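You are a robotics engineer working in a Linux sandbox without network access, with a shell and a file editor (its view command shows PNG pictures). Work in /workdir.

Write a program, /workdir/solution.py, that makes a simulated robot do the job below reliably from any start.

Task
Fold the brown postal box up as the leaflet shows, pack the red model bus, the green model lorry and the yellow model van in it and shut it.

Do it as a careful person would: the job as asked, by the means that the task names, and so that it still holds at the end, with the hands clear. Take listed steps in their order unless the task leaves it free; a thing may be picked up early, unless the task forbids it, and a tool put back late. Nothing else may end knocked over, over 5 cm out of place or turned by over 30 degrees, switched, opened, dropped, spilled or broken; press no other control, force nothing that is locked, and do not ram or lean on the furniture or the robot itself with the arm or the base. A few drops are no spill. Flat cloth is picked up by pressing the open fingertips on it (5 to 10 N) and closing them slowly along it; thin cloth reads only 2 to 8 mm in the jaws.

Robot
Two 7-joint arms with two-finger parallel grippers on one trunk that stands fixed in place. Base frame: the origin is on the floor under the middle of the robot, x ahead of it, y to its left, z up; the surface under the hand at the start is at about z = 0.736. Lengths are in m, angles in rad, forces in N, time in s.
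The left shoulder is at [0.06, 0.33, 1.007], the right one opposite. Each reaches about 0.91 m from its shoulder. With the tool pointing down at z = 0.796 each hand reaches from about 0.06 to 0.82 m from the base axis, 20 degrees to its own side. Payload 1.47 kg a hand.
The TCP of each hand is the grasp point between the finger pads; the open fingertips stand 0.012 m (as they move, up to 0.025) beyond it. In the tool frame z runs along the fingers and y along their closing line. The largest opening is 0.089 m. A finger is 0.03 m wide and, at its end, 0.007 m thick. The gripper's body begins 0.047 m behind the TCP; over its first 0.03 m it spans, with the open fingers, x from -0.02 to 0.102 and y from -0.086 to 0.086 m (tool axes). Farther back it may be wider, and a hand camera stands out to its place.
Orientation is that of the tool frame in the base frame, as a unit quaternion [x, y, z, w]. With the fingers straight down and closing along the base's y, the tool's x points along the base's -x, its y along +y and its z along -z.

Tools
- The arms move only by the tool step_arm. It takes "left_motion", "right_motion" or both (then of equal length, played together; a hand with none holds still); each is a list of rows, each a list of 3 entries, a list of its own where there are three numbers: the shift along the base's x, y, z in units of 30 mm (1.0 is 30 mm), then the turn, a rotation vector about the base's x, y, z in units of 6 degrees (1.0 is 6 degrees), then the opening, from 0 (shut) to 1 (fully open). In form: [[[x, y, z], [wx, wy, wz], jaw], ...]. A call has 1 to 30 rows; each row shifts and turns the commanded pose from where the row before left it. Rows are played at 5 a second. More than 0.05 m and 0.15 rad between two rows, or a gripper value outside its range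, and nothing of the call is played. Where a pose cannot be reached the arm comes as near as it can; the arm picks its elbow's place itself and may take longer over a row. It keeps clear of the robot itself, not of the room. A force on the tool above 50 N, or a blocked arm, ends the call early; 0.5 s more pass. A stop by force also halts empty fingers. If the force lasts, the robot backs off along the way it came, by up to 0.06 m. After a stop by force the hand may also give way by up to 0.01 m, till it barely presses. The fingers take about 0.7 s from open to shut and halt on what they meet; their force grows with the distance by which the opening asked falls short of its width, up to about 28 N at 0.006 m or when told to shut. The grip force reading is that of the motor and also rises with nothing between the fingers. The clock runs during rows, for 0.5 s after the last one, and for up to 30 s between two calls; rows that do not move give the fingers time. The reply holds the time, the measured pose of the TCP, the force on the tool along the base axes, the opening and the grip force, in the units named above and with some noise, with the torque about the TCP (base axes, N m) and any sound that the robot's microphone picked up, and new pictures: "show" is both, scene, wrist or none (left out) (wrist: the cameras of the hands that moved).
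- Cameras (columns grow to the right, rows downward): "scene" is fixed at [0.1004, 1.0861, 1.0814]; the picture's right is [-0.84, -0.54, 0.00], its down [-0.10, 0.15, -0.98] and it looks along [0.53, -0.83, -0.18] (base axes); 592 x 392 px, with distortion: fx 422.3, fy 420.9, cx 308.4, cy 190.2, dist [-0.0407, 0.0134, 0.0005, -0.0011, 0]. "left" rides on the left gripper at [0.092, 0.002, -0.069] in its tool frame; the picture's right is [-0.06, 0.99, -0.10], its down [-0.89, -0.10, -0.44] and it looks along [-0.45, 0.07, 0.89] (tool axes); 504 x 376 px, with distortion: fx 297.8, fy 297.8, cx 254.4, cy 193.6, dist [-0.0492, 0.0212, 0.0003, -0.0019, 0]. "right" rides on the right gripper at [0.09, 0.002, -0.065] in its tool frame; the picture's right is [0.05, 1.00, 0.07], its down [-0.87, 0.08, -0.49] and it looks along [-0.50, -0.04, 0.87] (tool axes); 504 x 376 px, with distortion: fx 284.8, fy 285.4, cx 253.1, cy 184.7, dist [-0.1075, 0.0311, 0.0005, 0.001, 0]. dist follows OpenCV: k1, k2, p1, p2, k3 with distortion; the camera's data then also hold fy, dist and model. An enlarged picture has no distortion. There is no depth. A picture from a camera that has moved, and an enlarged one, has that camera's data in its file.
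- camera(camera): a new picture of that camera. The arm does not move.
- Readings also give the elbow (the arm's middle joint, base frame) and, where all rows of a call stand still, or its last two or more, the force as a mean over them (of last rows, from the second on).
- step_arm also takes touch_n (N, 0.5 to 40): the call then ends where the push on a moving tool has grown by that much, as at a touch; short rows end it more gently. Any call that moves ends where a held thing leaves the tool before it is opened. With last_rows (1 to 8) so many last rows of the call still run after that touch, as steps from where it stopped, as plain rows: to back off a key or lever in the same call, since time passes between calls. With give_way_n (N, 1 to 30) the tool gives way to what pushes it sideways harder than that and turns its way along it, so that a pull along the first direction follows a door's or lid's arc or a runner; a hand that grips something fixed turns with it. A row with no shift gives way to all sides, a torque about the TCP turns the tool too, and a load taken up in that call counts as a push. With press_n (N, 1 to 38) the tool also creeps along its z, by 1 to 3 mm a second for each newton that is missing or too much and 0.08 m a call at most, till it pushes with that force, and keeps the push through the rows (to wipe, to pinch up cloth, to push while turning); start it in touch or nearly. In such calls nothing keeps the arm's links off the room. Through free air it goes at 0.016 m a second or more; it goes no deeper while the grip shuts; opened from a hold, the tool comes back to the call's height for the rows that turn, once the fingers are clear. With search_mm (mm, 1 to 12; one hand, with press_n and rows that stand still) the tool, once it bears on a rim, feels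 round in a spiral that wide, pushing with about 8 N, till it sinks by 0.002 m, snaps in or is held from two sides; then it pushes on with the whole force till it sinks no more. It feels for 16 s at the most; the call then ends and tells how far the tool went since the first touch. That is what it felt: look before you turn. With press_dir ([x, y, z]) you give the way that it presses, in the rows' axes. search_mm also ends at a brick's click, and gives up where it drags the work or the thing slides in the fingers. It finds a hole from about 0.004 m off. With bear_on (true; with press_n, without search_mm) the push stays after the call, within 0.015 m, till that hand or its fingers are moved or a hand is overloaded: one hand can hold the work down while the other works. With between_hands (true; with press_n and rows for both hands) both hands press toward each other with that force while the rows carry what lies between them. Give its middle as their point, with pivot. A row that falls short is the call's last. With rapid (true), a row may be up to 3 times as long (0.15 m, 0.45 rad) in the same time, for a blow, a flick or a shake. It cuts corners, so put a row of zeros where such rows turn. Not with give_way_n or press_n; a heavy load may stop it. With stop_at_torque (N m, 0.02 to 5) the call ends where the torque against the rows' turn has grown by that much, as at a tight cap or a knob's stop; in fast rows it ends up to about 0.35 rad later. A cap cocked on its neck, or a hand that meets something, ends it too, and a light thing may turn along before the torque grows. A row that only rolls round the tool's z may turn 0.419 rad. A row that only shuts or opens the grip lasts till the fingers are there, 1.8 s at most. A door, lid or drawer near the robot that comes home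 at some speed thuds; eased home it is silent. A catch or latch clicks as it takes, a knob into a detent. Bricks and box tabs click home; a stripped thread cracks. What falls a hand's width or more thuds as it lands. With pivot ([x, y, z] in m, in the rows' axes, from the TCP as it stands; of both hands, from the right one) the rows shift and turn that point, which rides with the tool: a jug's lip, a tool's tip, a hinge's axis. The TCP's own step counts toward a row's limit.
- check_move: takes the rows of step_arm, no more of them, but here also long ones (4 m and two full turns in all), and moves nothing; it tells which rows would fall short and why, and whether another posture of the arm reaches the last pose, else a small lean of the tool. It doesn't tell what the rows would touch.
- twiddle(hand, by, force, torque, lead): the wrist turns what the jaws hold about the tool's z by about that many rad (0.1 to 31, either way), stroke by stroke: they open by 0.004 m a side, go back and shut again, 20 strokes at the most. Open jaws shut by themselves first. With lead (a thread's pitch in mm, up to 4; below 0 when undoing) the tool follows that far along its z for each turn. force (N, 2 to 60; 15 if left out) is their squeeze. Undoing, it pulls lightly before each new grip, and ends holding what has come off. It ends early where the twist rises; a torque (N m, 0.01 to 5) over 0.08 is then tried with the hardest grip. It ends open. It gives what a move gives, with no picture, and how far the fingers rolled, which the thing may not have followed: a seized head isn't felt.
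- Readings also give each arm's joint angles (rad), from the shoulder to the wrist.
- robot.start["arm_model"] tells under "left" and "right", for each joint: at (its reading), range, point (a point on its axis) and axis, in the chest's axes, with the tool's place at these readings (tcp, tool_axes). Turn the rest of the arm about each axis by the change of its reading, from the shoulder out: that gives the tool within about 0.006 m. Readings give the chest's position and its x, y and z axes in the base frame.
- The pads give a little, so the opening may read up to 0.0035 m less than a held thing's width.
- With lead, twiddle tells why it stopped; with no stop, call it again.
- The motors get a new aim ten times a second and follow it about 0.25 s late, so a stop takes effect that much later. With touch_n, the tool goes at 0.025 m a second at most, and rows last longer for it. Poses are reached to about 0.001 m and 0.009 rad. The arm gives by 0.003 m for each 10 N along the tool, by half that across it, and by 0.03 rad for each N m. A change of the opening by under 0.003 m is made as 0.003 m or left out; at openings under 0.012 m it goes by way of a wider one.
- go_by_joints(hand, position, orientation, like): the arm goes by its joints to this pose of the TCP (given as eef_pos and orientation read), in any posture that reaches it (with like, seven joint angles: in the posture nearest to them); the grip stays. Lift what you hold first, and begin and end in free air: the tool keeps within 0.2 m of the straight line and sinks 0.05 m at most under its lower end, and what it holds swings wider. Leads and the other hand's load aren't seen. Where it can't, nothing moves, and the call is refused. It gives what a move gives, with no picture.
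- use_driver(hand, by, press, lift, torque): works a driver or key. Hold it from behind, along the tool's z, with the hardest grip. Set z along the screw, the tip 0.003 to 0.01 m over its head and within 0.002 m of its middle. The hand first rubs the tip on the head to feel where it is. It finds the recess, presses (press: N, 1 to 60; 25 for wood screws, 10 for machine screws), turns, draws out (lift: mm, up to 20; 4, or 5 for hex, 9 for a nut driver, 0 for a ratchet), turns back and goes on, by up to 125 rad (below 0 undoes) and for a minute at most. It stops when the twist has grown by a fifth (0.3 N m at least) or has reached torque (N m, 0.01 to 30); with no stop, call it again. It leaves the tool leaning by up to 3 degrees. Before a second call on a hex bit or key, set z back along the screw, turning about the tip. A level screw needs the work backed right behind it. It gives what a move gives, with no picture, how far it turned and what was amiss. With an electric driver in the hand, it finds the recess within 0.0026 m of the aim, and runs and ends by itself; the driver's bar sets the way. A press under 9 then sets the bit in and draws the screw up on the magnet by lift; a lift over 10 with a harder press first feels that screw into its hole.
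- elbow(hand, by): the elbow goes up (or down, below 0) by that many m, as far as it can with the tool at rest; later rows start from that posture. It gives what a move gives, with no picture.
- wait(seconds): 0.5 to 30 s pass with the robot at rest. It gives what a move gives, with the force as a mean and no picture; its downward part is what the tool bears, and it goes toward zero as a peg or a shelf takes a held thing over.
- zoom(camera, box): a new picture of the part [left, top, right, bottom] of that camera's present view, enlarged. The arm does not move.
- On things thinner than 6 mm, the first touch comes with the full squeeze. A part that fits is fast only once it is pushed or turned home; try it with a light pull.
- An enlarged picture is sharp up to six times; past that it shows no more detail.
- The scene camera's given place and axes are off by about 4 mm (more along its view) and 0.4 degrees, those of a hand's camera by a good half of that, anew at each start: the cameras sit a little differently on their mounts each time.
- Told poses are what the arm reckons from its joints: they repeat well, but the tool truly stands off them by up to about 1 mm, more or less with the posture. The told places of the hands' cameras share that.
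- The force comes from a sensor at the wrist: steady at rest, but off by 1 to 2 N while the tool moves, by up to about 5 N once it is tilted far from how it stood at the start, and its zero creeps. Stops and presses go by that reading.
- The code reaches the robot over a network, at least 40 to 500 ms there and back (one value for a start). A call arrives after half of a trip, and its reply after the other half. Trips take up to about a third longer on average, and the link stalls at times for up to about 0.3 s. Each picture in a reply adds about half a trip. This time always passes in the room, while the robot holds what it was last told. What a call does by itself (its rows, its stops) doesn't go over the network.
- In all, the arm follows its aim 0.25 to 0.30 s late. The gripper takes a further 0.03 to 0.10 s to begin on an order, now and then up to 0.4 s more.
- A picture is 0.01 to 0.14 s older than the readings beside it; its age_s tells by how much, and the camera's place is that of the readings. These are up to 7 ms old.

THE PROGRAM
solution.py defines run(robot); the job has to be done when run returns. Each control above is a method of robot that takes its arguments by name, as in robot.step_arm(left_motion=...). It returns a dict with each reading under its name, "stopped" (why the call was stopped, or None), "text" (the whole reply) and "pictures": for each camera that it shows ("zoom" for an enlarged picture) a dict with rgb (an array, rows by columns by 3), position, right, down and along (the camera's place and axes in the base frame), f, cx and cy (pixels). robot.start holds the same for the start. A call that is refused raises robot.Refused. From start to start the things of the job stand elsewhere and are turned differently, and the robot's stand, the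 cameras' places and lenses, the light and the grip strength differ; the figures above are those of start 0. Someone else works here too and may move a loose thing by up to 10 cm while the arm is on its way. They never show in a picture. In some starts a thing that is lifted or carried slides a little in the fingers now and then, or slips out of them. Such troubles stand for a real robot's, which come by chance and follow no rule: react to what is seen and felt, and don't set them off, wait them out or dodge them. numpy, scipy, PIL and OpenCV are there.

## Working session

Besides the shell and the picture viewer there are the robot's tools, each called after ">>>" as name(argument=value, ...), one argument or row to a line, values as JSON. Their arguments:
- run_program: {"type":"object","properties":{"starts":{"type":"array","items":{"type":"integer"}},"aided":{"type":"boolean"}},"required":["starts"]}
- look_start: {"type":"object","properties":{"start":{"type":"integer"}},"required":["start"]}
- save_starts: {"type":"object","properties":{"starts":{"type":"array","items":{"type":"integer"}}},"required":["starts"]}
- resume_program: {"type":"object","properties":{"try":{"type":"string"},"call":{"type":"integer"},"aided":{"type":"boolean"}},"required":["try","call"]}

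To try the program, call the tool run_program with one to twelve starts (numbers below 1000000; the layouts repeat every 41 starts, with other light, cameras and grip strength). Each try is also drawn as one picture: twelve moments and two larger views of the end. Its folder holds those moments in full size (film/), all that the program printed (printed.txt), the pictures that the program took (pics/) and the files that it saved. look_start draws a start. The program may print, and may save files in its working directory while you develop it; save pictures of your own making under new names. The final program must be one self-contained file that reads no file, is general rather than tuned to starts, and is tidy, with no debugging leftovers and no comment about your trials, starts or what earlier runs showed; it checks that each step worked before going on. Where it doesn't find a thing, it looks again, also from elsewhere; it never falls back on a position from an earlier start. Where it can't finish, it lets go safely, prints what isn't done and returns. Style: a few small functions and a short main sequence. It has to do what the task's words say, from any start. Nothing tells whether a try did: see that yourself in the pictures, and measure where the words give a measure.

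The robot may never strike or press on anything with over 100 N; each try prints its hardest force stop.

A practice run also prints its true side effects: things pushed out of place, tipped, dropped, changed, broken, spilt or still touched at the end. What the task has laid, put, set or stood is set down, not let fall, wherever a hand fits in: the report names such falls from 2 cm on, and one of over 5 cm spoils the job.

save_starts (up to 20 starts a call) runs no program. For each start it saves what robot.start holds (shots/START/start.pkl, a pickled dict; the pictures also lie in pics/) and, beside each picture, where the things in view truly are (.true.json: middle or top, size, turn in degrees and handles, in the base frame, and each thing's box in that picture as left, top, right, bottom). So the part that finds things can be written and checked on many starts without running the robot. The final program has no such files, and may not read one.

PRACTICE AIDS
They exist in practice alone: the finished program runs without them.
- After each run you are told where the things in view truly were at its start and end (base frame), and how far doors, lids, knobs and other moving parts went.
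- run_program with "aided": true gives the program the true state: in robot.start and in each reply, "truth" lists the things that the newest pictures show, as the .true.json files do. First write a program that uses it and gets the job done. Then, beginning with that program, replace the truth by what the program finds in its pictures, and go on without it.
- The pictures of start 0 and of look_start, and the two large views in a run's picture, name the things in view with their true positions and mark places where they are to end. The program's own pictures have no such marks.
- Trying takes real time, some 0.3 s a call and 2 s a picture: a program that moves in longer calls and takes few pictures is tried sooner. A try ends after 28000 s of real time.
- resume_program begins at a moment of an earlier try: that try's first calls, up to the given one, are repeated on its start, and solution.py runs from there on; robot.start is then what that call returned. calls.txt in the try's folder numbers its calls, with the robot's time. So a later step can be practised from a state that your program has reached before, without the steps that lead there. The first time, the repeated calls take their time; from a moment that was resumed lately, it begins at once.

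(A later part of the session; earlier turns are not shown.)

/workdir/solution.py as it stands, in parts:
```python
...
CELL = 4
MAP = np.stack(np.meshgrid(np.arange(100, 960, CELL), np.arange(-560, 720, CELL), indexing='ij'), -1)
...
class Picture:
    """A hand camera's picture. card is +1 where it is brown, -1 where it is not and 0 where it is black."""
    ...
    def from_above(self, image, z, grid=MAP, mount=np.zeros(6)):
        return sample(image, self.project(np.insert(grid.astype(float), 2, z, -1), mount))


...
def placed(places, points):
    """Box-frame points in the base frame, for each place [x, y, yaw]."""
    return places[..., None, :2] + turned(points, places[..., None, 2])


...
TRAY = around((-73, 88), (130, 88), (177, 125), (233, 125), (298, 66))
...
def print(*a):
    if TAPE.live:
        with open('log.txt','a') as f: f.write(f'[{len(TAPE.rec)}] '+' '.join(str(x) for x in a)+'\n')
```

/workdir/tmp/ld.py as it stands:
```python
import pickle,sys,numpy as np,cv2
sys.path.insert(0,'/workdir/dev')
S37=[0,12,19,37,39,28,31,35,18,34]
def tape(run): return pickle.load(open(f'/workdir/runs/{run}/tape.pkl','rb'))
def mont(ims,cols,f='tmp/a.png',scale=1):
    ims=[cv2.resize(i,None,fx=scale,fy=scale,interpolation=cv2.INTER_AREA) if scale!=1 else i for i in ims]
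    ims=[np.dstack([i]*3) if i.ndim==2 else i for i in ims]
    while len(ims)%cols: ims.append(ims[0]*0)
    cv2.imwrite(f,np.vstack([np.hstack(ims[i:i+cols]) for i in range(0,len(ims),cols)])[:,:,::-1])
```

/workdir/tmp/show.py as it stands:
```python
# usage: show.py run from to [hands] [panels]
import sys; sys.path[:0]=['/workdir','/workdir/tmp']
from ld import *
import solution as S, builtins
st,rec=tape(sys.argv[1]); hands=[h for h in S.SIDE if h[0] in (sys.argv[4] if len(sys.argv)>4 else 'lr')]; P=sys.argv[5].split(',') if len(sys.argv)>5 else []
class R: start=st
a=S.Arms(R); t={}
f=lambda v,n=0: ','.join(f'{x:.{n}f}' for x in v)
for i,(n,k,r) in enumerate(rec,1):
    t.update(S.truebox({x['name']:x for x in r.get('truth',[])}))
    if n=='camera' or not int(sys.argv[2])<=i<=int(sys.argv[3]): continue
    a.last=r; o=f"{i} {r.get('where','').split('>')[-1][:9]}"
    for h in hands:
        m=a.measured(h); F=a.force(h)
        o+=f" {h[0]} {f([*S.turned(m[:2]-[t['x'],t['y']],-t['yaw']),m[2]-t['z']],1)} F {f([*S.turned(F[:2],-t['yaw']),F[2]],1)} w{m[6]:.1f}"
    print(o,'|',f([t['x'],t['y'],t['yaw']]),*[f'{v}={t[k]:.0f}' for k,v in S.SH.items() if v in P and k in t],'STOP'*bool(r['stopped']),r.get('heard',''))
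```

>>> run_program(
  starts=[19,1,2,3,5,6,7,8],
  aided=true,
)

```text
start 19: the program ran to its end; ended at 890 s after 365 calls; force stops 0; side effects: none; picture: runs/045_start19/film.png
truly, at the start (base frame, m): brown postal box middle [0.401, 0.238, 0.742], turned 6.0 degrees; red model bus middle [0.47, -0.027, 0.761], turned -117.0 degrees; brown postal box inside top [0.401, 0.24, 0.743], turned 6.0 degrees; green model lorry middle [0.355, -0.016, 0.76], turned -119.0 degrees; yellow model van middle [0.395, -0.044, 0.761], turned -137.0 degrees; model board middle [0.4, -0.031, 0.745], turned -98.0 degrees; brown postal box front wall middle [0.412, 0.142, 0.742], turned to -0.0 degrees (shut 90.0, open 0.0); brown postal box back wall middle [0.39, 0.335, 0.742], turned to -0.0 degrees (shut 90.0, open 0.0); brown postal box left side middle [0.289, 0.226, 0.742], turned to -0.0 degrees (shut 90.0, open 0.0); brown postal box right side middle [0.512, 0.251, 0.742], turned to -0.0 degrees (shut 90.0, open 0.0); brown postal box wall top middle [0.415, 0.113, 0.742], turned to -0.0 degrees (shut 90.0, open 0.0); brown postal box left front ear middle [0.301, 0.129, 0.742], turned to -0.0 degrees (shut 90.0, open 0.0); brown postal box right front ear middle [0.523, 0.154, 0.742], turned to -0.0 degrees (shut 90.0, open 0.0); brown postal box left back ear middle [0.279, 0.322, 0.742], turned to 0.0 degrees (shut 90.0, open 0.0); brown postal box inner wall middle [0.418, 0.085, 0.742], turned to -0.0 degrees (shut 90.0, open 0.0); brown postal box right back ear middle [0.501, 0.347, 0.742], turned to 0.0 degrees (shut 90.0, open 0.0)
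truly, at the end (base frame, m): brown postal box left lid wing middle [0.427, 0.259, 0.774], turned to 96.8 degrees (shut 90.0, open 0.0); brown postal box lid middle [0.43, 0.179, 0.793], turned to 92.0 degrees (shut 90.0, open 0.0); brown postal box left side middle [0.423, 0.266, 0.768], turned to 89.5 degrees (shut 90.0, open 0.0); brown postal box right lid wing middle [0.426, 0.1, 0.774], turned to 97.6 degrees (shut 90.0, open 0.0); brown postal box right side middle [0.422, 0.092, 0.768], turned to 89.5 degrees (shut 90.0, open 0.0); brown postal box back wall middle [0.495, 0.178, 0.768], turned to 87.5 degrees (shut 90.0, open 0.0); brown postal box wall top middle [0.354, 0.18, 0.793], turned to 85.7 degrees (shut 90.0, open 0.0); brown postal box lid flap middle [0.362, 0.18, 0.773], turned to 87.7 degrees (shut 90.0, open 0.0); model board middle [0.401, -0.031, 0.745], turned -98.0 degrees; brown postal box inner wall middle [0.358, 0.18, 0.768], turned to 93.5 degrees (shut 90.0, open 0.0); brown postal box front wall middle [0.351, 0.18, 0.768], turned to 89.4 degrees (shut 90.0, open 0.0); postal box leaflet middle [0.777, 0.463, 0.873], turned -92.0 degrees
truly, parts that move: brown postal box front wall turns from 90 (shut) to 0 (open) degrees: -0 at the start, -0 to 90.6 on the way, 89.4 at the end; brown postal box back wall turns from 90 (shut) to 0 (open) degrees: -0 at the start, -0 to 90.5 on the way, 87.5 at the end; brown postal box left side turns from 90 (shut) to 0 (open) degrees: -0 at the start, -0 to 146.7 on the way, 89.5 at the end; brown postal box right side turns from 90 (shut) to 0 (open) degrees: -0 at the start, -0 to 152.3 on the way, 89.5 at the end; brown postal box wall top turns from 90 (shut) to 0 (open) degrees: -0 at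 the start, -0.9 to 87.1 on the way, 85.7 at the end; brown postal box left front ear turns from 90 (shut) to 0 (open) degrees: -0 at the start, -27.9 to 158.8 on the way, 89.6 at the end; brown postal box right front ear turns from 90 (shut) to 0 (open) degrees: -0 at the start, -50.1 to 158.3 on the way, 89.6 at the end; brown postal box left back ear turns from 90 (shut) to 0 (open) degrees: 0 at the start, -27.9 to 159.8 on the way, 89.4 at the end

start 1: the program ran to its end; ended at 927 s after 361 calls; force stops 0; side effects: none; picture: runs/045_start1/film.png
truly, at the start (base frame, m): brown postal box middle [0.415, 0.256, 0.749], turned -71.0 degrees; red model bus middle [0.52, 0.014, 0.766], turned 96.0 degrees; brown postal box inside top [0.416, 0.256, 0.75], turned -71.0 degrees; green model lorry middle [0.457, -0.015, 0.766], turned 43.0 degrees; yellow model van middle [0.395, 0.018, 0.767], turned -97.0 degrees; model board middle [0.45, 0.0, 0.751], turned -92.0 degrees; brown postal box right front ear middle [0.36, 0.118, 0.749], turned to -0.0 degrees (shut 90.0, open 0.0); brown postal box left side middle [0.378, 0.362, 0.749], turned to -0.0 degrees (shut 90.0, open 0.0); brown postal box right side middle [0.452, 0.15, 0.749], turned to -0.0 degrees (shut 90.0, open 0.0); brown postal box left back ear middle [0.469, 0.393, 0.749], turned to 0.0 degrees (shut 90.0, open 0.0); brown postal box back wall middle [0.507, 0.288, 0.749], turned to -0.0 degrees (shut 90.0, open 0.0); brown postal box left front ear middle [0.286, 0.329, 0.749], turned to -0.0 degrees (shut 90.0, open 0.0); brown postal box front wall middle [0.323, 0.224, 0.749], turned to -0.0 degrees (shut 90.0, open 0.0); brown postal box left lid wing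 middle [0.563, 0.415, 0.749], turned to 0.0 degrees (shut 90.0, open 0.0); brown postal box lid middle [0.593, 0.318, 0.749], turned to 0.0 degrees (shut 90.0, open 0.0); brown postal box right back ear middle [0.543, 0.182, 0.749], turned to 0.0 degrees (shut 90.0, open 0.0)
truly, at the end (base frame, m): brown postal box lid middle [0.418, 0.204, 0.799], turned to 92.9 degrees (shut 90.0, open 0.0); brown postal box left lid wing middle [0.422, 0.283, 0.78], turned to 98.0 degrees (shut 90.0, open 0.0); brown postal box left side middle [0.418, 0.291, 0.774], turned to 89.5 degrees (shut 90.0, open 0.0); brown postal box wall top middle [0.343, 0.21, 0.8], turned to 85.6 degrees (shut 90.0, open 0.0); brown postal box back wall middle [0.483, 0.198, 0.774], turned to 87.6 degrees (shut 90.0, open 0.0); brown postal box right lid wing middle [0.408, 0.125, 0.78], turned to 98.1 degrees (shut 90.0, open 0.0); brown postal box right side middle [0.403, 0.118, 0.774], turned to 89.5 degrees (shut 90.0, open 0.0); model board middle [0.45, 0.0, 0.751], turned -92.0 degrees; brown postal box lid flap middle [0.351, 0.209, 0.777], turned to 86.8 degrees (shut 90.0, open 0.0); brown postal box inner wall middle [0.346, 0.21, 0.775], turned to 93.6 degrees (shut 90.0, open 0.0); brown postal box front wall middle [0.339, 0.21, 0.774], turned to 89.5 degrees (shut 90.0, open 0.0)
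truly, parts that move: brown postal box right front ear turns from 90 (shut) to 0 (open) degrees: -0 at the start, -53.9 to 158.7 on the way, 89.6 at the end; brown postal box left side turns from 90 (shut) to 0 (open) degrees: -0 at the start, -0 to 148.3 on the way, 89.5 at the end; brown postal box right side turns from 90 (shut) to 0 (open) degrees: -0 at the start, -0 to 153.4 on the way, 89.5 at the end; brown postal box left back ear turns from 90 (shut) to 0 (open) degrees: 0 at the start, -33.8 to 158.8 on the way, 89.4 at the end; brown postal box back wall turns from 90 (shut) to 0 (open) degrees: -0 at the start, -0.1 to 90.5 on the way, 87.6 at the end; brown postal box left front ear turns from 90 (shut) to 0 (open) degrees: -0 at the start, -33.9 to 158.7 on the way, 89.6 at the end; brown postal box front wall turns from 90 (shut) to 0 (open) degrees: -0 at the start, -0 to 90.6 on the way, 89.5 at the end; brown postal box left lid wing turns from 90 (shut) to 0 (open) degrees: 0 at the start, 0 to 166.9 on the way, 98 at the end

start 2: the program ran to its end; ended at 485 s after 214 calls; force stops 3, the hardest at 56 N; side effects: none; picture: runs/045_start2/film.png
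truly, at the start (base frame, m): brown postal box middle [0.458, 0.094, 0.742], turned -129.0 degrees; red model bus middle [0.392, -0.259, 0.761], turned 13.0 degrees; brown postal box inside top [0.459, 0.093, 0.743], turned -129.0 degrees; green model lorry middle [0.407, -0.21, 0.76], turned 0.0 degrees; yellow model van middle [0.413, -0.161, 0.761], turned -155.0 degrees; brown postal box front wall middle [0.382, 0.156, 0.742], turned to -0.0 degrees (shut 90.0, open 0.0); brown postal box back wall middle [0.534, 0.033, 0.742], turned to -0.0 degrees (shut 90.0, open 0.0); brown postal box right side middle [0.388, 0.007, 0.742], turned to -0.0 degrees (shut 90.0, open 0.0); brown postal box left side middle [0.528, 0.182, 0.742], turned to -0.0 degrees (shut 90.0, open 0.0); brown postal box wall top middle [0.36, 0.174, 0.742], turned to -0.0 degrees (shut 90.0, open 0.0); brown postal box right front ear middle [0.312, 0.069, 0.742], turned to -0.0 degrees (shut 90.0, open 0.0); brown postal box right back ear middle [0.463, -0.053, 0.742], turned to 0.0 degrees (shut 90.0, open 0.0); brown postal box left front ear middle [0.453, 0.243, 0.742], turned to -0.0 degrees (shut 90.0, open 0.0); brown postal box inner wall middle [0.338, 0.192, 0.742], turned to -0.0 degrees (shut 90.0, open 0.0); brown postal box left back ear middle [0.604, 0.121, 0.742], turned to 0.0 degrees (shut 90.0, open 0.0); brown postal box lid middle [0.605, -0.024, 0.742], turned to 0.0 degrees (shut 90.0, open 0.0)
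truly, at the end (base frame, m): brown postal box middle [0.474, 0.097, 0.742], turned -101.0 degrees; red model bus middle [0.392, -0.259, 0.761], turned 13.0 degrees; brown postal box inside top [0.475, 0.097, 0.743], turned -101.0 degrees; green model lorry middle [0.407, -0.21, 0.76], turned 0.0 degrees; yellow model van middle [0.413, -0.161, 0.761], turned -155.0 degrees; brown postal box left side middle [0.49, 0.183, 0.767], turned to 89.1 degrees (shut 90.0, open 0.0); brown postal box right back ear middle [0.533, 0.026, 0.768], turned to 82.4 degrees (shut 90.0, open 0.0); brown postal box right side middle [0.457, 0.012, 0.767], turned to 89.1 degrees (shut 90.0, open 0.0); brown postal box left back ear middle [0.555, 0.141, 0.768], turned to 83.5 degrees (shut 90.0, open 0.0); brown postal box wall top middle [0.406, 0.11, 0.793], turned to 85.6 degrees (shut 90.0, open 0.0); brown postal box inner wall middle [0.41, 0.11, 0.768], turned to 93.6 degrees (shut 90.0, open 0.0); brown postal box front wall middle [0.403, 0.111, 0.767], turned to 89.4 degrees (shut 90.0, open 0.0); brown postal box back wall middle [0.569, 0.079, 0.742], turned to -0.0 degrees (shut 90.0, open 0.0); brown postal box right lid wing middle [0.643, -0.038, 0.742], turned to 0.1 degrees (shut 90.0, open 0.0); brown postal box lid middle [0.66, 0.061, 0.742], turned to 0.0 degrees (shut 90.0, open 0.0); brown postal box left lid wing middle [0.682, 0.16, 0.742], turned to 0.0 degrees (shut 90.0, open 0.0)
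truly, parts that move: brown postal box front wall turns from 90 (shut) to 0 (open) degrees: -0 at the start, -0 to 90.5 on the way, 89.4 at the end; brown postal box back wall turns from 90 (shut) to 0 (open) degrees: -0 at the start, -0.1 to -0 on the way, -0 at the end; brown postal box right side turns from 90 (shut) to 0 (open) degrees: -0 at the start, -0 to 153.5 on the way, 89.1 at the end; brown postal box left side turns from 90 (shut) to 0 (open) degrees: -0 at the start, -0 to 149.6 on the way, 89.1 at the end; brown postal box wall top turns from 90 (shut) to 0 (open) degrees: -0 at the start, -0.2 to 86.7 on the way, 85.6 at the end; brown postal box right front ear turns from 90 (shut) to 0 (open) degrees: -0 at the start, -54.2 to 158.1 on the way, 89.6 at the end; brown postal box right back ear turns from 90 (shut) to 0 (open) degrees: 0 at the start, -54.1 to 158.7 on the way, 82.4 at the end; brown postal box left front ear turns from 90 (shut) to 0 (open) degrees: -0 at the start, -39.5 to 159.7 on the way, 89.6 at the end

start 3: the program ran to its end; ended at 1009 s after 390 calls; force stops 0; side effects: none; picture: runs/045_start3/film.png
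truly, at the start (base frame, m): brown postal box middle [0.434, 0.306, 0.738], turned 31.0 degrees; red model bus middle [0.365, -0.087, 0.756], turned 135.0 degrees; brown postal box inside top [0.434, 0.307, 0.739], turned 31.0 degrees; green model lorry middle [0.44, -0.045, 0.757], turned -26.0 degrees; yellow model van middle [0.474, -0.003, 0.757], turned -170.0 degrees; brown postal box right side middle [0.53, 0.364, 0.738], turned to -0.0 degrees (shut 90.0, open 0.0); brown postal box back wall middle [0.384, 0.389, 0.738], turned to -0.0 degrees (shut 90.0, open 0.0); brown postal box front wall middle [0.485, 0.222, 0.738], turned to -0.0 degrees (shut 90.0, open 0.0); brown postal box right back ear middle [0.48, 0.446, 0.738], turned to 0.0 degrees (shut 90.0, open 0.0); brown postal box right front ear middle [0.581, 0.28, 0.738], turned to -0.0 degrees (shut 90.0, open 0.0); brown postal box wall top middle [0.5, 0.198, 0.738], turned to -0.0 degrees (shut 90.0, open 0.0); brown postal box left side middle [0.339, 0.247, 0.738], turned to -0.0 degrees (shut 90.0, open 0.0); model board middle [0.429, -0.04, 0.741], turned 129.0 degrees; brown postal box inner wall middle [0.515, 0.173, 0.738], turned to -0.0 degrees (shut 90.0, open 0.0); brown postal box left back ear middle [0.289, 0.33, 0.738], turned to 0.0 degrees (shut 90.0, open 0.0); brown postal box left front ear middle [0.389, 0.164, 0.738], turned to -0.0 degrees (shut 90.0, open 0.0)
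truly, at the end (base frame, m): brown postal box middle [0.346, 0.172, 0.738], turned -69.0 degrees; brown postal box left back ear middle [0.389, 0.251, 0.764], turned to 89.4 degrees (shut 90.0, open 0.0); brown postal box lid middle [0.353, 0.174, 0.791], turned to 90.4 degrees (shut 90.0, open 0.0); brown postal box right lid wing middle [0.378, 0.099, 0.772], turned to 97.0 degrees (shut 90.0, open 0.0); brown postal box back wall middle [0.414, 0.198, 0.763], turned to 87.4 degrees (shut 90.0, open 0.0); brown postal box right side middle [0.377, 0.091, 0.763], turned to 89.4 degrees (shut 90.0, open 0.0); brown postal box left lid wing middle [0.321, 0.247, 0.772], turned to 98.4 degrees (shut 90.0, open 0.0); brown postal box left side middle [0.315, 0.253, 0.763], turned to 89.5 degrees (shut 90.0, open 0.0); model board middle [0.429, -0.04, 0.741], turned 129.0 degrees; brown postal box wall top middle [0.282, 0.147, 0.789], turned to 85.6 degrees (shut 90.0, open 0.0); brown postal box lid flap middle [0.29, 0.15, 0.773], turned to 89.0 degrees (shut 90.0, open 0.0); brown postal box inner wall middle [0.285, 0.149, 0.764], turned to 93.6 degrees (shut 90.0, open 0.0); brown postal box front wall middle [0.279, 0.146, 0.763], turned to 89.4 degrees (shut 90.0, open 0.0)
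truly, parts that move: brown postal box right side turns from 90 (shut) to 0 (open) degrees: -0 at the start, -0 to 147.6 on the way, 89.4 at the end; brown postal box back wall turns from 90 (shut) to 0 (open) degrees: -0 at the start, -0.4 to 90.5 on the way, 87.4 at the end; brown postal box front wall turns from 90 (shut) to 0 (open) degrees: -0 at the start, -0 to 90.6 on the way, 89.4 at the end; brown postal box right back ear turns from 90 (shut) to 0 (open) degrees: 0 at the start, -30.9 to 159.2 on the way, 89.4 at the end; brown postal box right front ear turns from 90 (shut) to 0 (open) degrees: -0 at the start, -31 to 159.8 on the way, 89.6 at the end; brown postal box wall top turns from 90 (shut) to 0 (open) degrees: -0 at the start, -1.8 to 86.9 on the way, 85.6 at the end; brown postal box left side turns from 90 (shut) to 0 (open) degrees: -0 at the start, -0 to 148.4 on the way, 89.5 at the end; brown postal box inner wall turns from 90 (shut) to 0 (open) degrees: -0 at the start, -0 to 146.1 on the way, 93.6 at the end

start 5: the program ran to its end; ended at 856 s after 361 calls; force stops 0; side effects: none; picture: runs/045_start5/film.png
truly, at the start (base frame, m): brown postal box middle [0.415, 0.103, 0.74], turned -47.0 degrees; red model bus middle [0.43, -0.112, 0.759], turned 162.0 degrees; brown postal box inside top [0.416, 0.105, 0.742], turned -47.0 degrees; yellow model van middle [0.42, -0.269, 0.759], turned -179.0 degrees; brown postal box back wall middle [0.486, 0.17, 0.74], turned to -0.0 degrees (shut 90.0, open 0.0); brown postal box left back ear middle [0.409, 0.251, 0.74], turned to 0.0 degrees (shut 90.0, open 0.0); brown postal box left side middle [0.338, 0.185, 0.74], turned to -0.0 degrees (shut 90.0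, open 0.0); model board middle [0.431, -0.193, 0.743], turned -13.0 degrees; brown postal box lid middle [0.553, 0.233, 0.74], turned to 0.0 degrees (shut 90.0, open 0.0); brown postal box right back ear middle [0.562, 0.088, 0.74], turned to 0.0 degrees (shut 90.0, open 0.0); brown postal box left lid wing middle [0.486, 0.309, 0.74], turned to 0.0 degrees (shut 90.0, open 0.0); brown postal box right side middle [0.491, 0.021, 0.74], turned to -0.0 degrees (shut 90.0, open 0.0); brown postal box front wall middle [0.343, 0.037, 0.74], turned to -0.0 degrees (shut 90.0, open 0.0); brown postal box wall top middle [0.322, 0.017, 0.74], turned to -0.0 degrees (shut 90.0, open 0.0); brown postal box right lid wing middle [0.624, 0.161, 0.74], turned to 0.0 degrees (shut 90.0, open 0.0); brown postal box right front ear middle [0.42, -0.045, 0.74], turned to -0.0 degrees (shut 90.0, open 0.0)
truly, at the end (base frame, m): brown postal box right lid wing middle [0.369, 0.026, 0.773], turned to 96.4 degrees (shut 90.0, open 0.0); brown postal box left lid wing middle [0.368, 0.185, 0.773], turned to 99.0 degrees (shut 90.0, open 0.0); brown postal box right side middle [0.365, 0.019, 0.766], turned to 89.4 degrees (shut 90.0, open 0.0); brown postal box left side middle [0.364, 0.192, 0.766], turned to 89.4 degrees (shut 90.0, open 0.0); brown postal box lid middle [0.371, 0.106, 0.792], turned to 91.5 degrees (shut 90.0, open 0.0); brown postal box back wall middle [0.437, 0.106, 0.766], turned to 87.5 degrees (shut 90.0, open 0.0); brown postal box wall top middle [0.296, 0.105, 0.792], turned to 86.0 degrees (shut 90.0, open 0.0); brown postal box lid flap middle [0.304, 0.105, 0.772], turned to 88.0 degrees (shut 90.0, open 0.0); brown postal box inner wall middle [0.3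, 0.105, 0.767], turned to 93.1 degrees (shut 90.0, open 0.0); brown postal box front wall middle [0.292, 0.105, 0.766], turned to 89.4 degrees (shut 90.0, open 0.0); model board middle [0.431, -0.193, 0.743], turned -13.0 degrees
truly, parts that move: brown postal box back wall turns from 90 (shut) to 0 (open) degrees: -0 at the start, -0.3 to 90.5 on the way, 87.5 at the end; brown postal box left back ear turns from 90 (shut) to 0 (open) degrees: 0 at the start, -27.9 to 158.4 on the way, 89.4 at the end; brown postal box left side turns from 90 (shut) to 0 (open) degrees: -0 at the start, -0 to 146.8 on the way, 89.4 at the end; brown postal box lid turns from 90 (shut) to 0 (open) degrees: 0 at the start, -0.7 to 91.6 on the way, 91.5 at the end; brown postal box right back ear turns from 90 (shut) to 0 (open) degrees: 0 at the start, -49 to 158 on the way, 89.4 at the end; brown postal box left lid wing turns from 90 (shut) to 0 (open) degrees: 0 at the start, 0 to 168.5 on the way, 99 at the end; brown postal box right side turns from 90 (shut) to 0 (open) degrees: -0 at the start, -0 to 152.1 on the way, 89.4 at the end; brown postal box front wall turns from 90 (shut) to 0 (open) degrees: -0 at the start, -0 to 90.6 on the way, 89.4 at the end

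start 6: the program ran to its end; ended at 880 s after 391 calls; force stops 0; side effects: none; picture: runs/045_start6/film.png
truly, at the start (base frame, m): brown postal box middle [0.549, 0.142, 0.737], turned -111.0 degrees; red model bus middle [0.626, -0.08, 0.757], turned 112.0 degrees; brown postal box inside top [0.55, 0.142, 0.739], turned -111.0 degrees; green model lorry middle [0.582, -0.126, 0.756], turned -85.0 degrees; yellow model van middle [0.524, -0.117, 0.756], turned 95.0 degrees; brown postal box inner wall middle [0.404, 0.197, 0.737], turned to -0.0 degrees (shut 90.0, open 0.0); light tent light switch middle [0.616, -0.368, 0.837], turned to -10.0 degrees (shut -10.0, open 10.0); brown postal box wall top middle [0.43, 0.187, 0.737], turned to -0.0 degrees (shut 90.0, open 0.0); model board middle [0.585, -0.108, 0.741], turned -72.0 degrees; brown postal box front wall middle [0.457, 0.177, 0.737], turned to -0.0 degrees (shut 90.0, open 0.0); brown postal box left front ear middle [0.497, 0.282, 0.737], turned to -0.0 degrees (shut 90.0, open 0.0); brown postal box right front ear middle [0.418, 0.072, 0.737], turned to -0.0 degrees (shut 90.0, open 0.0); brown postal box right side middle [0.509, 0.037, 0.737], turned to -0.0 degrees (shut 90.0, open 0.0); brown postal box left side middle [0.588, 0.248, 0.737], turned to -0.0 degrees (shut 90.0, open 0.0); brown postal box right back ear middle [0.6, 0.004, 0.737], turned to 0.0 degrees (shut 90.0, open 0.0); brown postal box right lid wing middle [0.693, -0.02, 0.737], turned to 0.0 degrees (shut 90.0, open 0.0)
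truly, at the end (base frame, m): brown postal box right lid wing middle [0.429, 0.073, 0.77], turned to 96.6 degrees (shut 90.0, open 0.0); brown postal box left lid wing middle [0.427, 0.233, 0.77], turned to 96.9 degrees (shut 90.0, open 0.0); brown postal box right side middle [0.425, 0.066, 0.763], turned to 89.4 degrees (shut 90.0, open 0.0); brown postal box left side middle [0.423, 0.24, 0.763], turned to 89.6 degrees (shut 90.0, open 0.0); brown postal box lid middle [0.431, 0.153, 0.789], turned to 92.0 degrees (shut 90.0, open 0.0); brown postal box back wall middle [0.497, 0.154, 0.763], turned to 87.5 degrees (shut 90.0, open 0.0); brown postal box wall top middle [0.356, 0.152, 0.789], turned to 86.5 degrees (shut 90.0, open 0.0); brown postal box lid flap middle [0.364, 0.152, 0.768], turned to 87.6 degrees (shut 90.0, open 0.0); brown postal box inner wall middle [0.36, 0.152, 0.764], turned to 92.7 degrees (shut 90.0, open 0.0); brown postal box front wall middle [0.352, 0.152, 0.763], turned to 89.4 degrees (shut 90.0, open 0.0); model board middle [0.585, -0.108, 0.741], turned -72.0 degrees
truly, parts that move: brown postal box inner wall turns from 90 (shut) to 0 (open) degrees: -0 at the start, -0.9 to 142.9 on the way, 92.7 at the end; light tent light switch turns from -10 (shut) to 10 (open) degrees: -10 at the start, -10 to -10 on the way, -10 at the end; brown postal box wall top turns from 90 (shut) to 0 (open) degrees: -0 at the start, -0.7 to 87.7 on the way, 86.5 at the end; brown postal box front wall turns from 90 (shut) to 0 (open) degrees: -0 at the start, -0 to 90.6 on the way, 89.4 at the end; brown postal box left front ear turns from 90 (shut) to 0 (open) degrees: -0 at the start, -30.5 to 160.8 on the way, 89.6 at the end; brown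 postal box right front ear turns from 90 (shut) to 0 (open) degrees: -0 at the start, -47.7 to 159.5 on the way, 89.6 at the end; brown postal box right side turns from 90 (shut) to 0 (open) degrees: -0 at the start, -0 to 151.7 on the way, 89.4 at the end; brown postal box left side turns from 90 (shut) to 0 (open) degrees: -0 at the start, -0 to 147.5 on the way, 89.6 at the end

start 7: the program ran to its end; ended at 811 s after 380 calls; force stops 0; side effects: none; picture: runs/045_start7/film.png
truly, at the start (base frame, m): brown postal box middle [0.469, 0.168, 0.747], turned -4.0 degrees; red model bus middle [0.536, -0.105, 0.765], turned -95.0 degrees; brown postal box inside top [0.47, 0.17, 0.748], turned -4.0 degrees; green model lorry middle [0.48, -0.11, 0.765], turned -112.0 degrees; yellow model van middle [0.427, -0.166, 0.765], turned 104.0 degrees; model board middle [0.489, -0.127, 0.75], turned -74.0 degrees; brown postal box left side middle [0.358, 0.176, 0.747], turned to -0.0 degrees (shut 90.0, open 0.0); brown postal box inner wall middle [0.459, 0.014, 0.747], turned to -0.0 degrees (shut 90.0, open 0.0); brown postal box back wall middle [0.476, 0.265, 0.747], turned to -0.0 degrees (shut 90.0, open 0.0); brown postal box front wall middle [0.463, 0.071, 0.747], turned to -0.0 degrees (shut 90.0, open 0.0); brown postal box left back ear middle [0.364, 0.272, 0.747], turned to 0.0 degrees (shut 90.0, open 0.0); brown postal box left front ear middle [0.351, 0.079, 0.747], turned to -0.0 degrees (shut 90.0, open 0.0); brown postal box wall top middle [0.461, 0.042, 0.747], turned to -0.0 degrees (shut 90.0, open 0.0); brown postal box right side middle [0.581, 0.161, 0.747], turned to -0.0 degrees (shut 90.0, open 0.0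); brown postal box right back ear middle [0.588, 0.257, 0.747], turned to 0.0 degrees (shut 90.0, open 0.0); brown postal box right front ear middle [0.575, 0.064, 0.747], turned to -0.0 degrees (shut 90.0, open 0.0)
truly, at the end (base frame, m): brown postal box right lid wing middle [0.378, 0.046, 0.78], turned to 98.4 degrees (shut 90.0, open 0.0); brown postal box left lid wing middle [0.38, 0.205, 0.78], turned to 96.7 degrees (shut 90.0, open 0.0); brown postal box right side middle [0.374, 0.039, 0.773], turned to 89.4 degrees (shut 90.0, open 0.0); brown postal box left side middle [0.377, 0.212, 0.773], turned to 89.4 degrees (shut 90.0, open 0.0); brown postal box lid middle [0.383, 0.126, 0.799], turned to 91.7 degrees (shut 90.0, open 0.0); brown postal box back wall middle [0.448, 0.125, 0.773], turned to 87.5 degrees (shut 90.0, open 0.0); brown postal box wall top middle [0.307, 0.126, 0.798], turned to 86.1 degrees (shut 90.0, open 0.0); brown postal box lid flap middle [0.315, 0.126, 0.779], turned to 87.9 degrees (shut 90.0, open 0.0); brown postal box inner wall middle [0.311, 0.126, 0.773], turned to 93.0 degrees (shut 90.0, open 0.0); brown postal box front wall middle [0.304, 0.126, 0.773], turned to 89.4 degrees (shut 90.0, open 0.0); model board middle [0.489, -0.126, 0.75], turned -74.0 degrees
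truly, parts that move: brown postal box left side turns from 90 (shut) to 0 (open) degrees: -0 at the start, -0 to 147.5 on the way, 89.4 at the end; brown postal box inner wall turns from 90 (shut) to 0 (open) degrees: -0 at the start, -0 to 145 on the way, 93 at the end; brown postal box back wall turns from 90 (shut) to 0 (open) degrees: -0 at the start, -0.3 to 90.5 on the way, 87.5 at the end; brown postal box front wall turns from 90 (shut) to 0 (open) degrees: -0 at the start, -0 to 90.6 on the way, 89.4 at the end; brown postal box left back ear turns from 90 (shut) to 0 (open) degrees: 0 at the start, -30.4 to 161 on the way, 89.4 at the end; brown postal box left front ear turns from 90 (shut) to 0 (open) degrees: -0 at the start, -30.4 to 161.9 on the way, 89.6 at the end; brown postal box wall top turns from 90 (shut) to 0 (open) degrees: -0 at the start, -0.7 to 87.5 on the way, 86.1 at the end; brown postal box right side turns from 90 (shut) to 0 (open) degrees: -0 at the start, -0 to 150.6 on the way, 89.4 at the end

start 8: the program ran to its end; ended at 781 s after 341 calls; force stops 0; side effects: none; picture: runs/045_start8/film.png
truly, at the start (base frame, m): brown postal box middle [0.414, 0.157, 0.747], turned -83.0 degrees; red model bus middle [0.522, -0.08, 0.765], turned 102.0 degrees; brown postal box inside top [0.416, 0.157, 0.748], turned -83.0 degrees; green model lorry middle [0.45, -0.09, 0.766], turned 39.0 degrees; yellow model van middle [0.38, -0.109, 0.765], turned 108.0 degrees; brown postal box left side middle [0.401, 0.269, 0.747], turned to -0.0 degrees (shut 90.0, open 0.0); brown postal box back wall middle [0.511, 0.169, 0.747], turned to -0.0 degrees (shut 90.0, open 0.0); brown postal box front wall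 middle [0.317, 0.146, 0.747], turned to -0.0 degrees (shut 90.0, open 0.0); brown postal box left back ear middle [0.497, 0.28, 0.747], turned to 0.0 degrees (shut 90.0, open 0.0); brown postal box left front ear middle [0.304, 0.257, 0.747], turned to -0.0 degrees (shut 90.0, open 0.0); brown postal box right side middle [0.427, 0.046, 0.747], turned to -0.0 degrees (shut 90.0, open 0.0); brown postal box wall top middle [0.289, 0.142, 0.747], turned to -0.0 degrees (shut 90.0, open 0.0); brown postal box right back ear middle [0.523, 0.057, 0.747], turned to 0.0 degrees (shut 90.0, open 0.0); brown postal box inner wall middle [0.26, 0.139, 0.747], turned to -0.0 degrees (shut 90.0, open 0.0); brown postal box right front ear middle [0.33, 0.035, 0.747], turned to -0.0 degrees (shut 90.0, open 0.0); brown postal box lid middle [0.602, 0.179, 0.747], turned to 0.0 degrees (shut 90.0, open 0.0)
truly, at the end (base frame, m): brown postal box right lid wing middle [0.422, 0.066, 0.779], turned to 97.3 degrees (shut 90.0, open 0.0); brown postal box left lid wing middle [0.42, 0.225, 0.779], turned to 96.0 degrees (shut 90.0, open 0.0); brown postal box right side middle [0.418, 0.059, 0.772], turned to 89.5 degrees (shut 90.0, open 0.0); brown postal box left side middle [0.416, 0.232, 0.772], turned to 89.5 degrees (shut 90.0, open 0.0); brown postal box lid middle [0.424, 0.145, 0.798], turned to 92.3 degrees (shut 90.0, open 0.0); brown postal box back wall middle [0.49, 0.146, 0.772], turned to 87.5 degrees (shut 90.0, open 0.0); brown postal box wall top middle [0.349, 0.144, 0.798], turned to 86.6 degrees (shut 90.0, open 0.0); brown postal box lid flap middle [0.357, 0.144, 0.777], turned to 87.4 degrees (shut 90.0, open 0.0); brown postal box inner wall middle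 [0.352, 0.144, 0.773], turned to 92.6 degrees (shut 90.0, open 0.0); model board middle [0.444, -0.091, 0.75], turned -76.0 degrees; brown postal box front wall middle [0.345, 0.144, 0.772], turned to 89.4 degrees (shut 90.0, open 0.0); postal box leaflet middle [0.713, 0.573, 0.878], turned -91.0 degrees
truly, parts that move: brown postal box left side turns from 90 (shut) to 0 (open) degrees: -0 at the start, -0 to 148.1 on the way, 89.5 at the end; brown postal box back wall turns from 90 (shut) to 0 (open) degrees: -0 at the start, -0.5 to 90.5 on the way, 87.5 at the end; brown postal box front wall turns from 90 (shut) to 0 (open) degrees: -0 at the start, -0 to 90.6 on the way, 89.4 at the end; brown postal box left back ear turns from 90 (shut) to 0 (open) degrees: 0 at the start, -33.1 to 160.1 on the way, 89.4 at the end; brown postal box left front ear turns from 90 (shut) to 0 (open) degrees: -0 at the start, -33.1 to 159.3 on the way, 89.6 at the end; brown postal box right side turns from 90 (shut) to 0 (open) degrees: -0 at the start, -0 to 150.7 on the way, 89.5 at the end; brown postal box wall top turns from 90 (shut) to 0 (open) degrees: -0 at the start, -1.8 to 87.8 on the way, 86.6 at the end; brown postal box right back ear turns from 90 (shut) to 0 (open) degrees: 0 at the start, -43.9 to 158.4 on the way, 89.4 at the end
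```

```bash
cd /workdir && ./sm 045
```

```text
== 1 s LS86 RS89 aj11 IW82 IW67 LS89 IW93 FL55 v:1,-41,15,0 l:2,-1,13,0 b:1,43,14,0 LID93 [361] end 925.6 
   [172]   glance 0.42 at 516,172,-1 e -1.2,-0.8,0.1
   [263] goal [456 212  -9] strain 61.0 9.0
   [269] A step was broken off: the tray catches on something.
   [280] A step was broken off: the tray catches on something.
   [291] A step was broken off: the tray catches on something.
   [353]    ! shut the right forearm leant on something, up to 14 N
   [358]    ! shut the right forearm leant on something, up to 12 N
   [359]    ! look>look the right forearm leant on something, up to 9 N
== 2 s LS87 RS89 aj9. IW83 IW65 IW94 [214] end 484.6 
   [111] A step was broken off: the tray catches on something.
   [122] A step was broken off: the tray catches on something.
   [190]    ! fold_wing>overfold>prise_up stopped in row 6 (left hand): the force on the tool passed its limit at 56 N 
   [190] A step was broken off: stopped in row 6 (left hand): the force on the tool passed its limit at 56 N 
   [198]    ! fold_wing>overfold>set_about>approach stopped in row 3 (left hand): the force on the tool passed its limit at 50 N 
   [198] A step was broken off: stopped in row 3 (left hand): the force on the tool passed its limit at 50 N 
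   [209]    ! fold_wing>overfold>prise_up stopped in row 6 (left hand): the force on the tool passed its limit at 53 N 
   [209] A step was broken off: stopped in row 6 (left hand): the force on the tool passed its limit at 53 N 
== 3 s s s s s LS86 RS86 aj11 IW86 IW67 IW93 FL58 b:-2,42,13,0 v:3,-42,14,0 l:2,-1,13,0 LID90 [390] end 1007.2 
   [55] look 0.74x2 at 348,324,-3 e 0.7,-1.0,1.3
   [146] A step was broken off: the tray catches on something.
   [302] goal [360 180  21] strain 33.0 6.0
   [352] A step was broken off: the lorry is not in the grip.
   [382]    ! shut right hand out of reach: row 13 (row 13: the arm is stretched; short by 0.012 m and 0.0 rad)
== 5 s s s LS85 RS88 aj12 IW84 IW68 LS89 IW93 LW99 RW96 FL56 l:4,0,14,0 b:0,43,14,1 v:-5,-41,14,1 LID92 FL88 [361] end 855.3 
   [46] look 0.83x4 at 436,114,-9 e -0.1,1.2,-0.1
   [194] A step was broken off: the tray catches on something.
   [244] A step was broken off: the tray catches on something.
== 6 s LS86 RS88 aj13 IW83 IW65 LS89 IW93 LW97 RW97 FL54 v:-3,-41,12,0 l:3,0,13,1 b:1,42,13,0 LID92 [391] end 880.1 
   [110]   glance 0.42 at 435,289,-20 e -1.3,-0.7,0.2 RFE 75/83
   [181] A step was broken off: the tray catches on something.
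   [206] look 0.84x2 at 442,145,0 e -1.3,-0.6,0.3 LW 92/97
   [231] A step was broken off: the tray catches on something.
   [236] look 0.84x2 at 439,147,1 e -1.3,-0.2,0.2
   [282] look 0.84x2 at 397,189,0 e -2.0,0.4,-0.2 BW 33/33 FL 46/54
   [288] A step was broken off: the tray catches on something.
   [299] A step was broken off: the tray catches on something.
== 7 s s s s LS85 RS87 aj10 IW84 IW68 LS89 IW93 LW97 FL55 l:4,-1,14,0 b:0,41,13,0 v:-4,-41,13,0 LID92 [380] end 811.0 
   [137] A step was broken off: the tray catches on something.
   [252] A step was broken off: the tray catches on something.
   [309] A step was broken off: the tray catches on something.
== 8 s LS86 RS87 aj10 IW80 IW66 LS89 IW92 LW96 RW98 FL56 l:5,0,14,1 v:-4,-43,13,0 b:0,43,13,0 LID92 [341] end 780.1 
== 19 s s s s LS85 RS88 aj11 IW85 IW68 LS89 IW93 LW97 RW98 FL57 b:1,43,14,0 v:-2,-43,13,0 l:3,0,13,0 LID92 FL88 [365] end 889.2 
   [18] goal [372 276 -21] strain 325.0 17.0
   [134]   glance 0.40 at 376,276,-21 e -0.4,0.7,-0.1
   [285] A step was broken off: the tray catches on something.
Mon Jan  4 15:35:55 2027
```

```bash
cd /workdir; grep -v slide runs/045_start2/log.txt | sed -n '8,22p' | cut -c1-110; python3 tmp/show.py 045_start2 184 191 | cut -c1-150;  python3 tmp/show.py 045_start7 135 139 l LS| cut -c1-150; python3 tmp/show.py 045_start7 250 254 l LS| cut -c1-150; python3 tmp/show.py 045_start3 346 353 r | cut -c1-100; python3 - <<'E'
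import sys,glob; sys.path[:0]=['/workdir','/workdir/tmp']
from ld import *
from solution import *
import builtins
def top(run,places):
    st,rec=tape(run); marks,(edge,room)=pickle.load(open(f'runs/{run}/marks.pkl','rb'))
    pics=[Picture(k['camera'],r['pictures'][k['camera']]) for n,k,r in rec[:18] if n=='camera']
    z=marks[0][1]['z']
    tops=np.array([np.where(p.from_above(p.rgb.max(2)>40,z)[...,None]>.99,p.from_above(p.rgb,z),np.nan) for p in pics])
    im=np.nan_to_num(np.nanmedian(tops,0)).astype(np.uint8); im[room<0]//=2
    for pl,c in zip(places,((255,0,0),(0,255,0),(0,0,255))):
        for q in ((placed(np.array(pl,float),TRAY)-MAP[0,0])[:,::-1]/CELL).round().astype(int): cv2.circle(im,tuple(q.tolist()),1,c,-1)
    return cv2.resize(im[::-1,::-1],(592,392))
f=sorted(glob.glob('runs/045_start2/film/*')); builtins.print(f[-3:])
mont([top('045_start2',[(474,97,-11)]),cv2.resize(cv2.imread(f[-2])[:,:,::-1],(592,392))],2)
st,rec=tape('045_start3')
for i in range(348,356):
    builtins.print(i+1,[(t['centre'],t['yaw'],t['tilt']) for t in rec[i][2].get('truth',[]) if 'lorry' in t['name']], rec[i][2]['stopped'] if rec[i][0]!='camera' else '')
E
```

```text
[105] goal [460  52   0] strain 28.0 -3.0
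[111] A step was broken off: the tray catches on something.
[116] look 0.94x2 at 439,88,-12 e -0.5,0.4,-0.1
[122] A step was broken off: the tray catches on something.
[127] look 0.92x2 at 467,96,-10 e -0.7,0.6,-0.1
[138]   ajar 9.4
[146] look 0.98x2 at 471,96,-11 e 0.5,0.0,-0.0 FW -1/0 IW 82/83
[161] look 0.96x2 at 471,96,-11 e -0.0,-0.1,-0.1 FW 45/42 IW 60/65
[177]    ! fold_box>work>attempt>lock_inner_wall heard: click, click
[182] look 0.97x2 at 473,96,-11 e -0.1,0.2,-0.0 LFE 80/90 FW 89/89 WT 77/86 IW 95/94
[182] goal [468  60   0] strain 3.0 -1.0
[190]    ! fold_box>work>attempt>fold_wing>overfold>prise_up stopped in row 6 (left hand): the force on the to
[190] A step was broken off: stopped in row 6 (left hand): the force on the tool passed its limit at 56 N (the
[194] look 0.89x2 at 473,97,-11 e -0.9,0.2,-0.2 LW -1/nan
[198]    ! fold_box>work>attempt>fold_wing>overfold>set_about>approach stopped in row 3 (left hand): the force
186 approach l 206.2,108.0,30.7 F -8.2,-3.5,15.1 w44.0 r 194.5,-34.0,19.3 F 0.5,-0.1,0.5 w59.6 | 473,96,-11  
187 set_about l 205.7,107.5,29.0 F -15.7,-4.8,18.7 w44.0 r 193.6,-35.7,6.0 F 1.6,0.9,14.7 w62.4 | 472,96,-11  
188 set_about l 205.7,107.5,29.0 F -14.6,-4.6,17.8 w44.0 r 194.6,-35.3,5.4 F -5.2,-7.2,28.2 w66.0 | 472,96,-11  
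189 set_about l 205.7,107.5,29.0 F -14.7,-4.7,18.1 w44.0 r 193.5,-35.5,5.4 F -1.9,-2.9,26.3 w65.2 | 472,96,-11  
190 prise_up l 207.1,106.5,24.6 F -2.6,-1.6,1.0 w44.4 r 194.7,-36.1,6.8 F -0.1,-0.8,5.0 w60.4 | 473,97,-11 STOP 
191 look l 208.0,105.5,26.4 F -4.3,-1.9,3.5 w44.0 r 193.9,-35.8,32.9 F 0.2,0.0,0.3 w59.6 | 473,97,-11  
135 approach l 29.4,86.0,35.7 F -0.1,0.1,0.1 w36.0 | 472,173,0 LS=86  
136 drag_tray l 29.3,86.7,35.7 F -0.2,-0.0,0.7 w2.7 | 471,172,-0 LS=90  
137 drag_tray l 29.2,87.1,35.7 F -0.1,-0.3,0.4 w2.7 | 509,156,-0 LS=90 STOP 
138 attempt l 29.5,86.9,35.7 F -0.6,0.3,0.4 w2.7 | 509,156,-0 LS=90 STOP 
139 attempt l 29.5,86.6,36.1 F -0.0,0.1,-0.2 w18.9 | 509,156,-0 LS=86  
250 approach l 30.3,86.4,35.4 F 0.1,0.2,0.2 w35.7 | 457,115,0 LS=90  
251 drag_tray l 29.0,86.8,35.2 F -0.8,0.5,1.2 w2.7 | 458,114,0 LS=90  
252 drag_tray l 29.2,86.8,35.3 F -0.6,0.3,1.4 w2.7 | 446,117,0 LS=90 STOP 
253 attempt l 29.3,86.8,35.3 F -0.2,0.3,0.5 w2.7 | 447,117,0 LS=90 STOP 
254 attempt l 29.3,86.7,35.5 F -0.1,0.1,0.0 w18.9 | 447,117,0 LS=90  
346 pick r -5.4,-237.0,109.2 F 0.5,-0.1,0.2 w39.6 | 361,179,21  
348 pick r -6.5,-238.0,41.4 F 0.8,-0.1,0.5 w39.6 | 361,179,21  
349 pick r -5.6,-237.4,9.6 F 0.4,-0.5,1.3 w39.6 | 361,179,21 STOP 
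350 pick r -5.8,-237.5,73.3 F 0.5,0.0,-0.1 w22.8 | 361,179,21  
351 set_down r -0.8,-189.3,74.3 F 0.7,0.1,0.3 w13.6 | 361,179,21 STOP 
352 set_down r 0.8,-169.8,75.0 F 0.6,-0.3,0.3 w13.6 | 361,179,21  
353 look r 2.5,-160.6,240.6 F 0.6,-0.0,0.5 w88.8 | 361,179,21  
['runs/045_start2/film/09_346s.png', 'runs/045_start2/film/10_408s.png', 'runs/045_start2/film/11_485s.png']
349 [([0.44, -0.045, 0.756], -26.0, 0)] stopped in row 14 (right hand): the force on the tool changed by as much as was asked; the commanded pose now lies on the row's line, as far along as the tool got
350 [([0.44, -0.046, 0.816], -27.0, 0)] None
351 [([0.42, -0.017, 0.757], -17.0, 0)] stopped in row 6 (right hand): the held thing left the tool; the commanded pose is now the measured one
352 [([0.42, -0.017, 0.757], -17.0, 0)] None
353 [([0.42, -0.017, 0.757], -17.0, 0)] None
354 [([0.42, -0.017, 0.757], -17.0, 0)] 
355 [([0.42, -0.017, 0.757], -17.0, 0)] 
356 [([0.42, -0.017, 0.757], -17.0, 0)] None<stdin>:10: RuntimeWarning: All-NaN slice encountered
```

View /workdir/tmp/a.png

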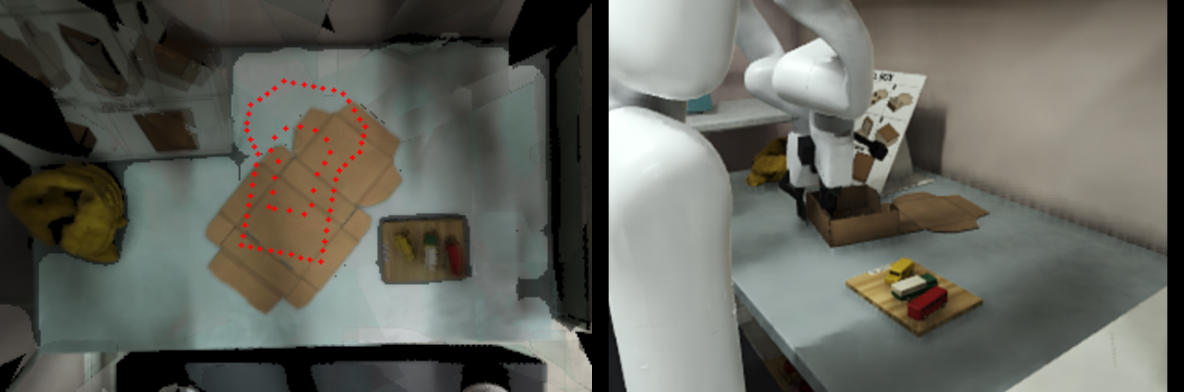

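```bash
cd /workdir && cat > tmp/top.py <<'E'
import sys,glob,warnings; sys.path[:0]=['/workdir','/workdir/tmp']; warnings.simplefilter('ignore')
from ld import *
exec(''.join(open(f).read() for f in sorted(glob.glob('/workdir/src/*.py'))))
def top(run,places=(),shape=TRAY):
    st,rec=tape(run); marks,(edge,room)=pickle.load(open(f'/workdir/runs/{run}/marks.pkl','rb'))
    pics=[Picture(k['camera'],r['pictures'][k['camera']]) for n,k,r in rec[:18] if n=='camera']
    z=marks[0][1]['z']
    tops=np.array([np.where(p.from_above(p.rgb.max(2)>40,z)[...,None]>.99,p.from_above(p.rgb,z),np.nan) for p in pics])
    im=np.nan_to_num(np.nanmedian(tops,0)).astype(np.uint8); im[room<0]//=2
    for pl,c in zip(places,((255,0,0),(0,255,0),(0,0,255))):
        for q in ((placed(np.array(pl,float),shape)-MAP[0,0])[:,::-1]/CELL).round().astype(int): cv2.circle(im,tuple(q.tolist()),1,c,-1)
    return cv2.resize(im[::-1,::-1],(592,392))
def film(run,i): return cv2.resize(cv2.imread(sorted(glob.glob(f'/workdir/runs/{run}/film/*'))[i])[:,:,::-1],(592,392))
E
python3 - <<'E'
exec(open('/workdir/tmp/top.py').read())
mont([top('045_start1',[(420,205,-5)]),film('045_start1',-1)],2)
st,rec=tape('045_start1')
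for i in (350,352,353,357,358): print(i+1,*[rec[i][2][k] for k in ('right_eef_pos','right_elbow','right_joint angles','left_elbow')])
E
```

```text
351 [0.3416, 0.031, 0.8635] [0.0699, -0.288, 1.3011] [0.007, -0.073, 0.932, 2.559, 0.922, 0.276, 0.185] [0.0172, 0.346, 1.301]
353 [0.5468, 0.1857, 0.818] [0.306, -0.1851, 1.0898] [0.447, 1.131, 0.49, 0.88, 0.056, 1.197, 0.744] [0.1221, 0.3102, 1.2981]
354 [0.5087, 0.1893, 0.8064] [0.302, -0.2008, 1.1228] [0.389, 1.018, 0.55, 1.168, 0.038, 1.03, 0.771] [0.1221, 0.3102, 1.2981]
358 [0.5369, 0.0372, 0.8487] [0.2851, -0.289, 1.1969] [0.056, 0.724, 0.578, 1.541, 0.134, 1.056, 0.545] [0.0649, 0.3281, 1.305]
359 [0.4546, 0.0304, 0.9984] [0.1541, -0.271, 1.2832] [0.372, 0.215, 0.41, 1.703, -0.087, 1.241, 2.372] [0.039, 0.3429, 1.304]
```

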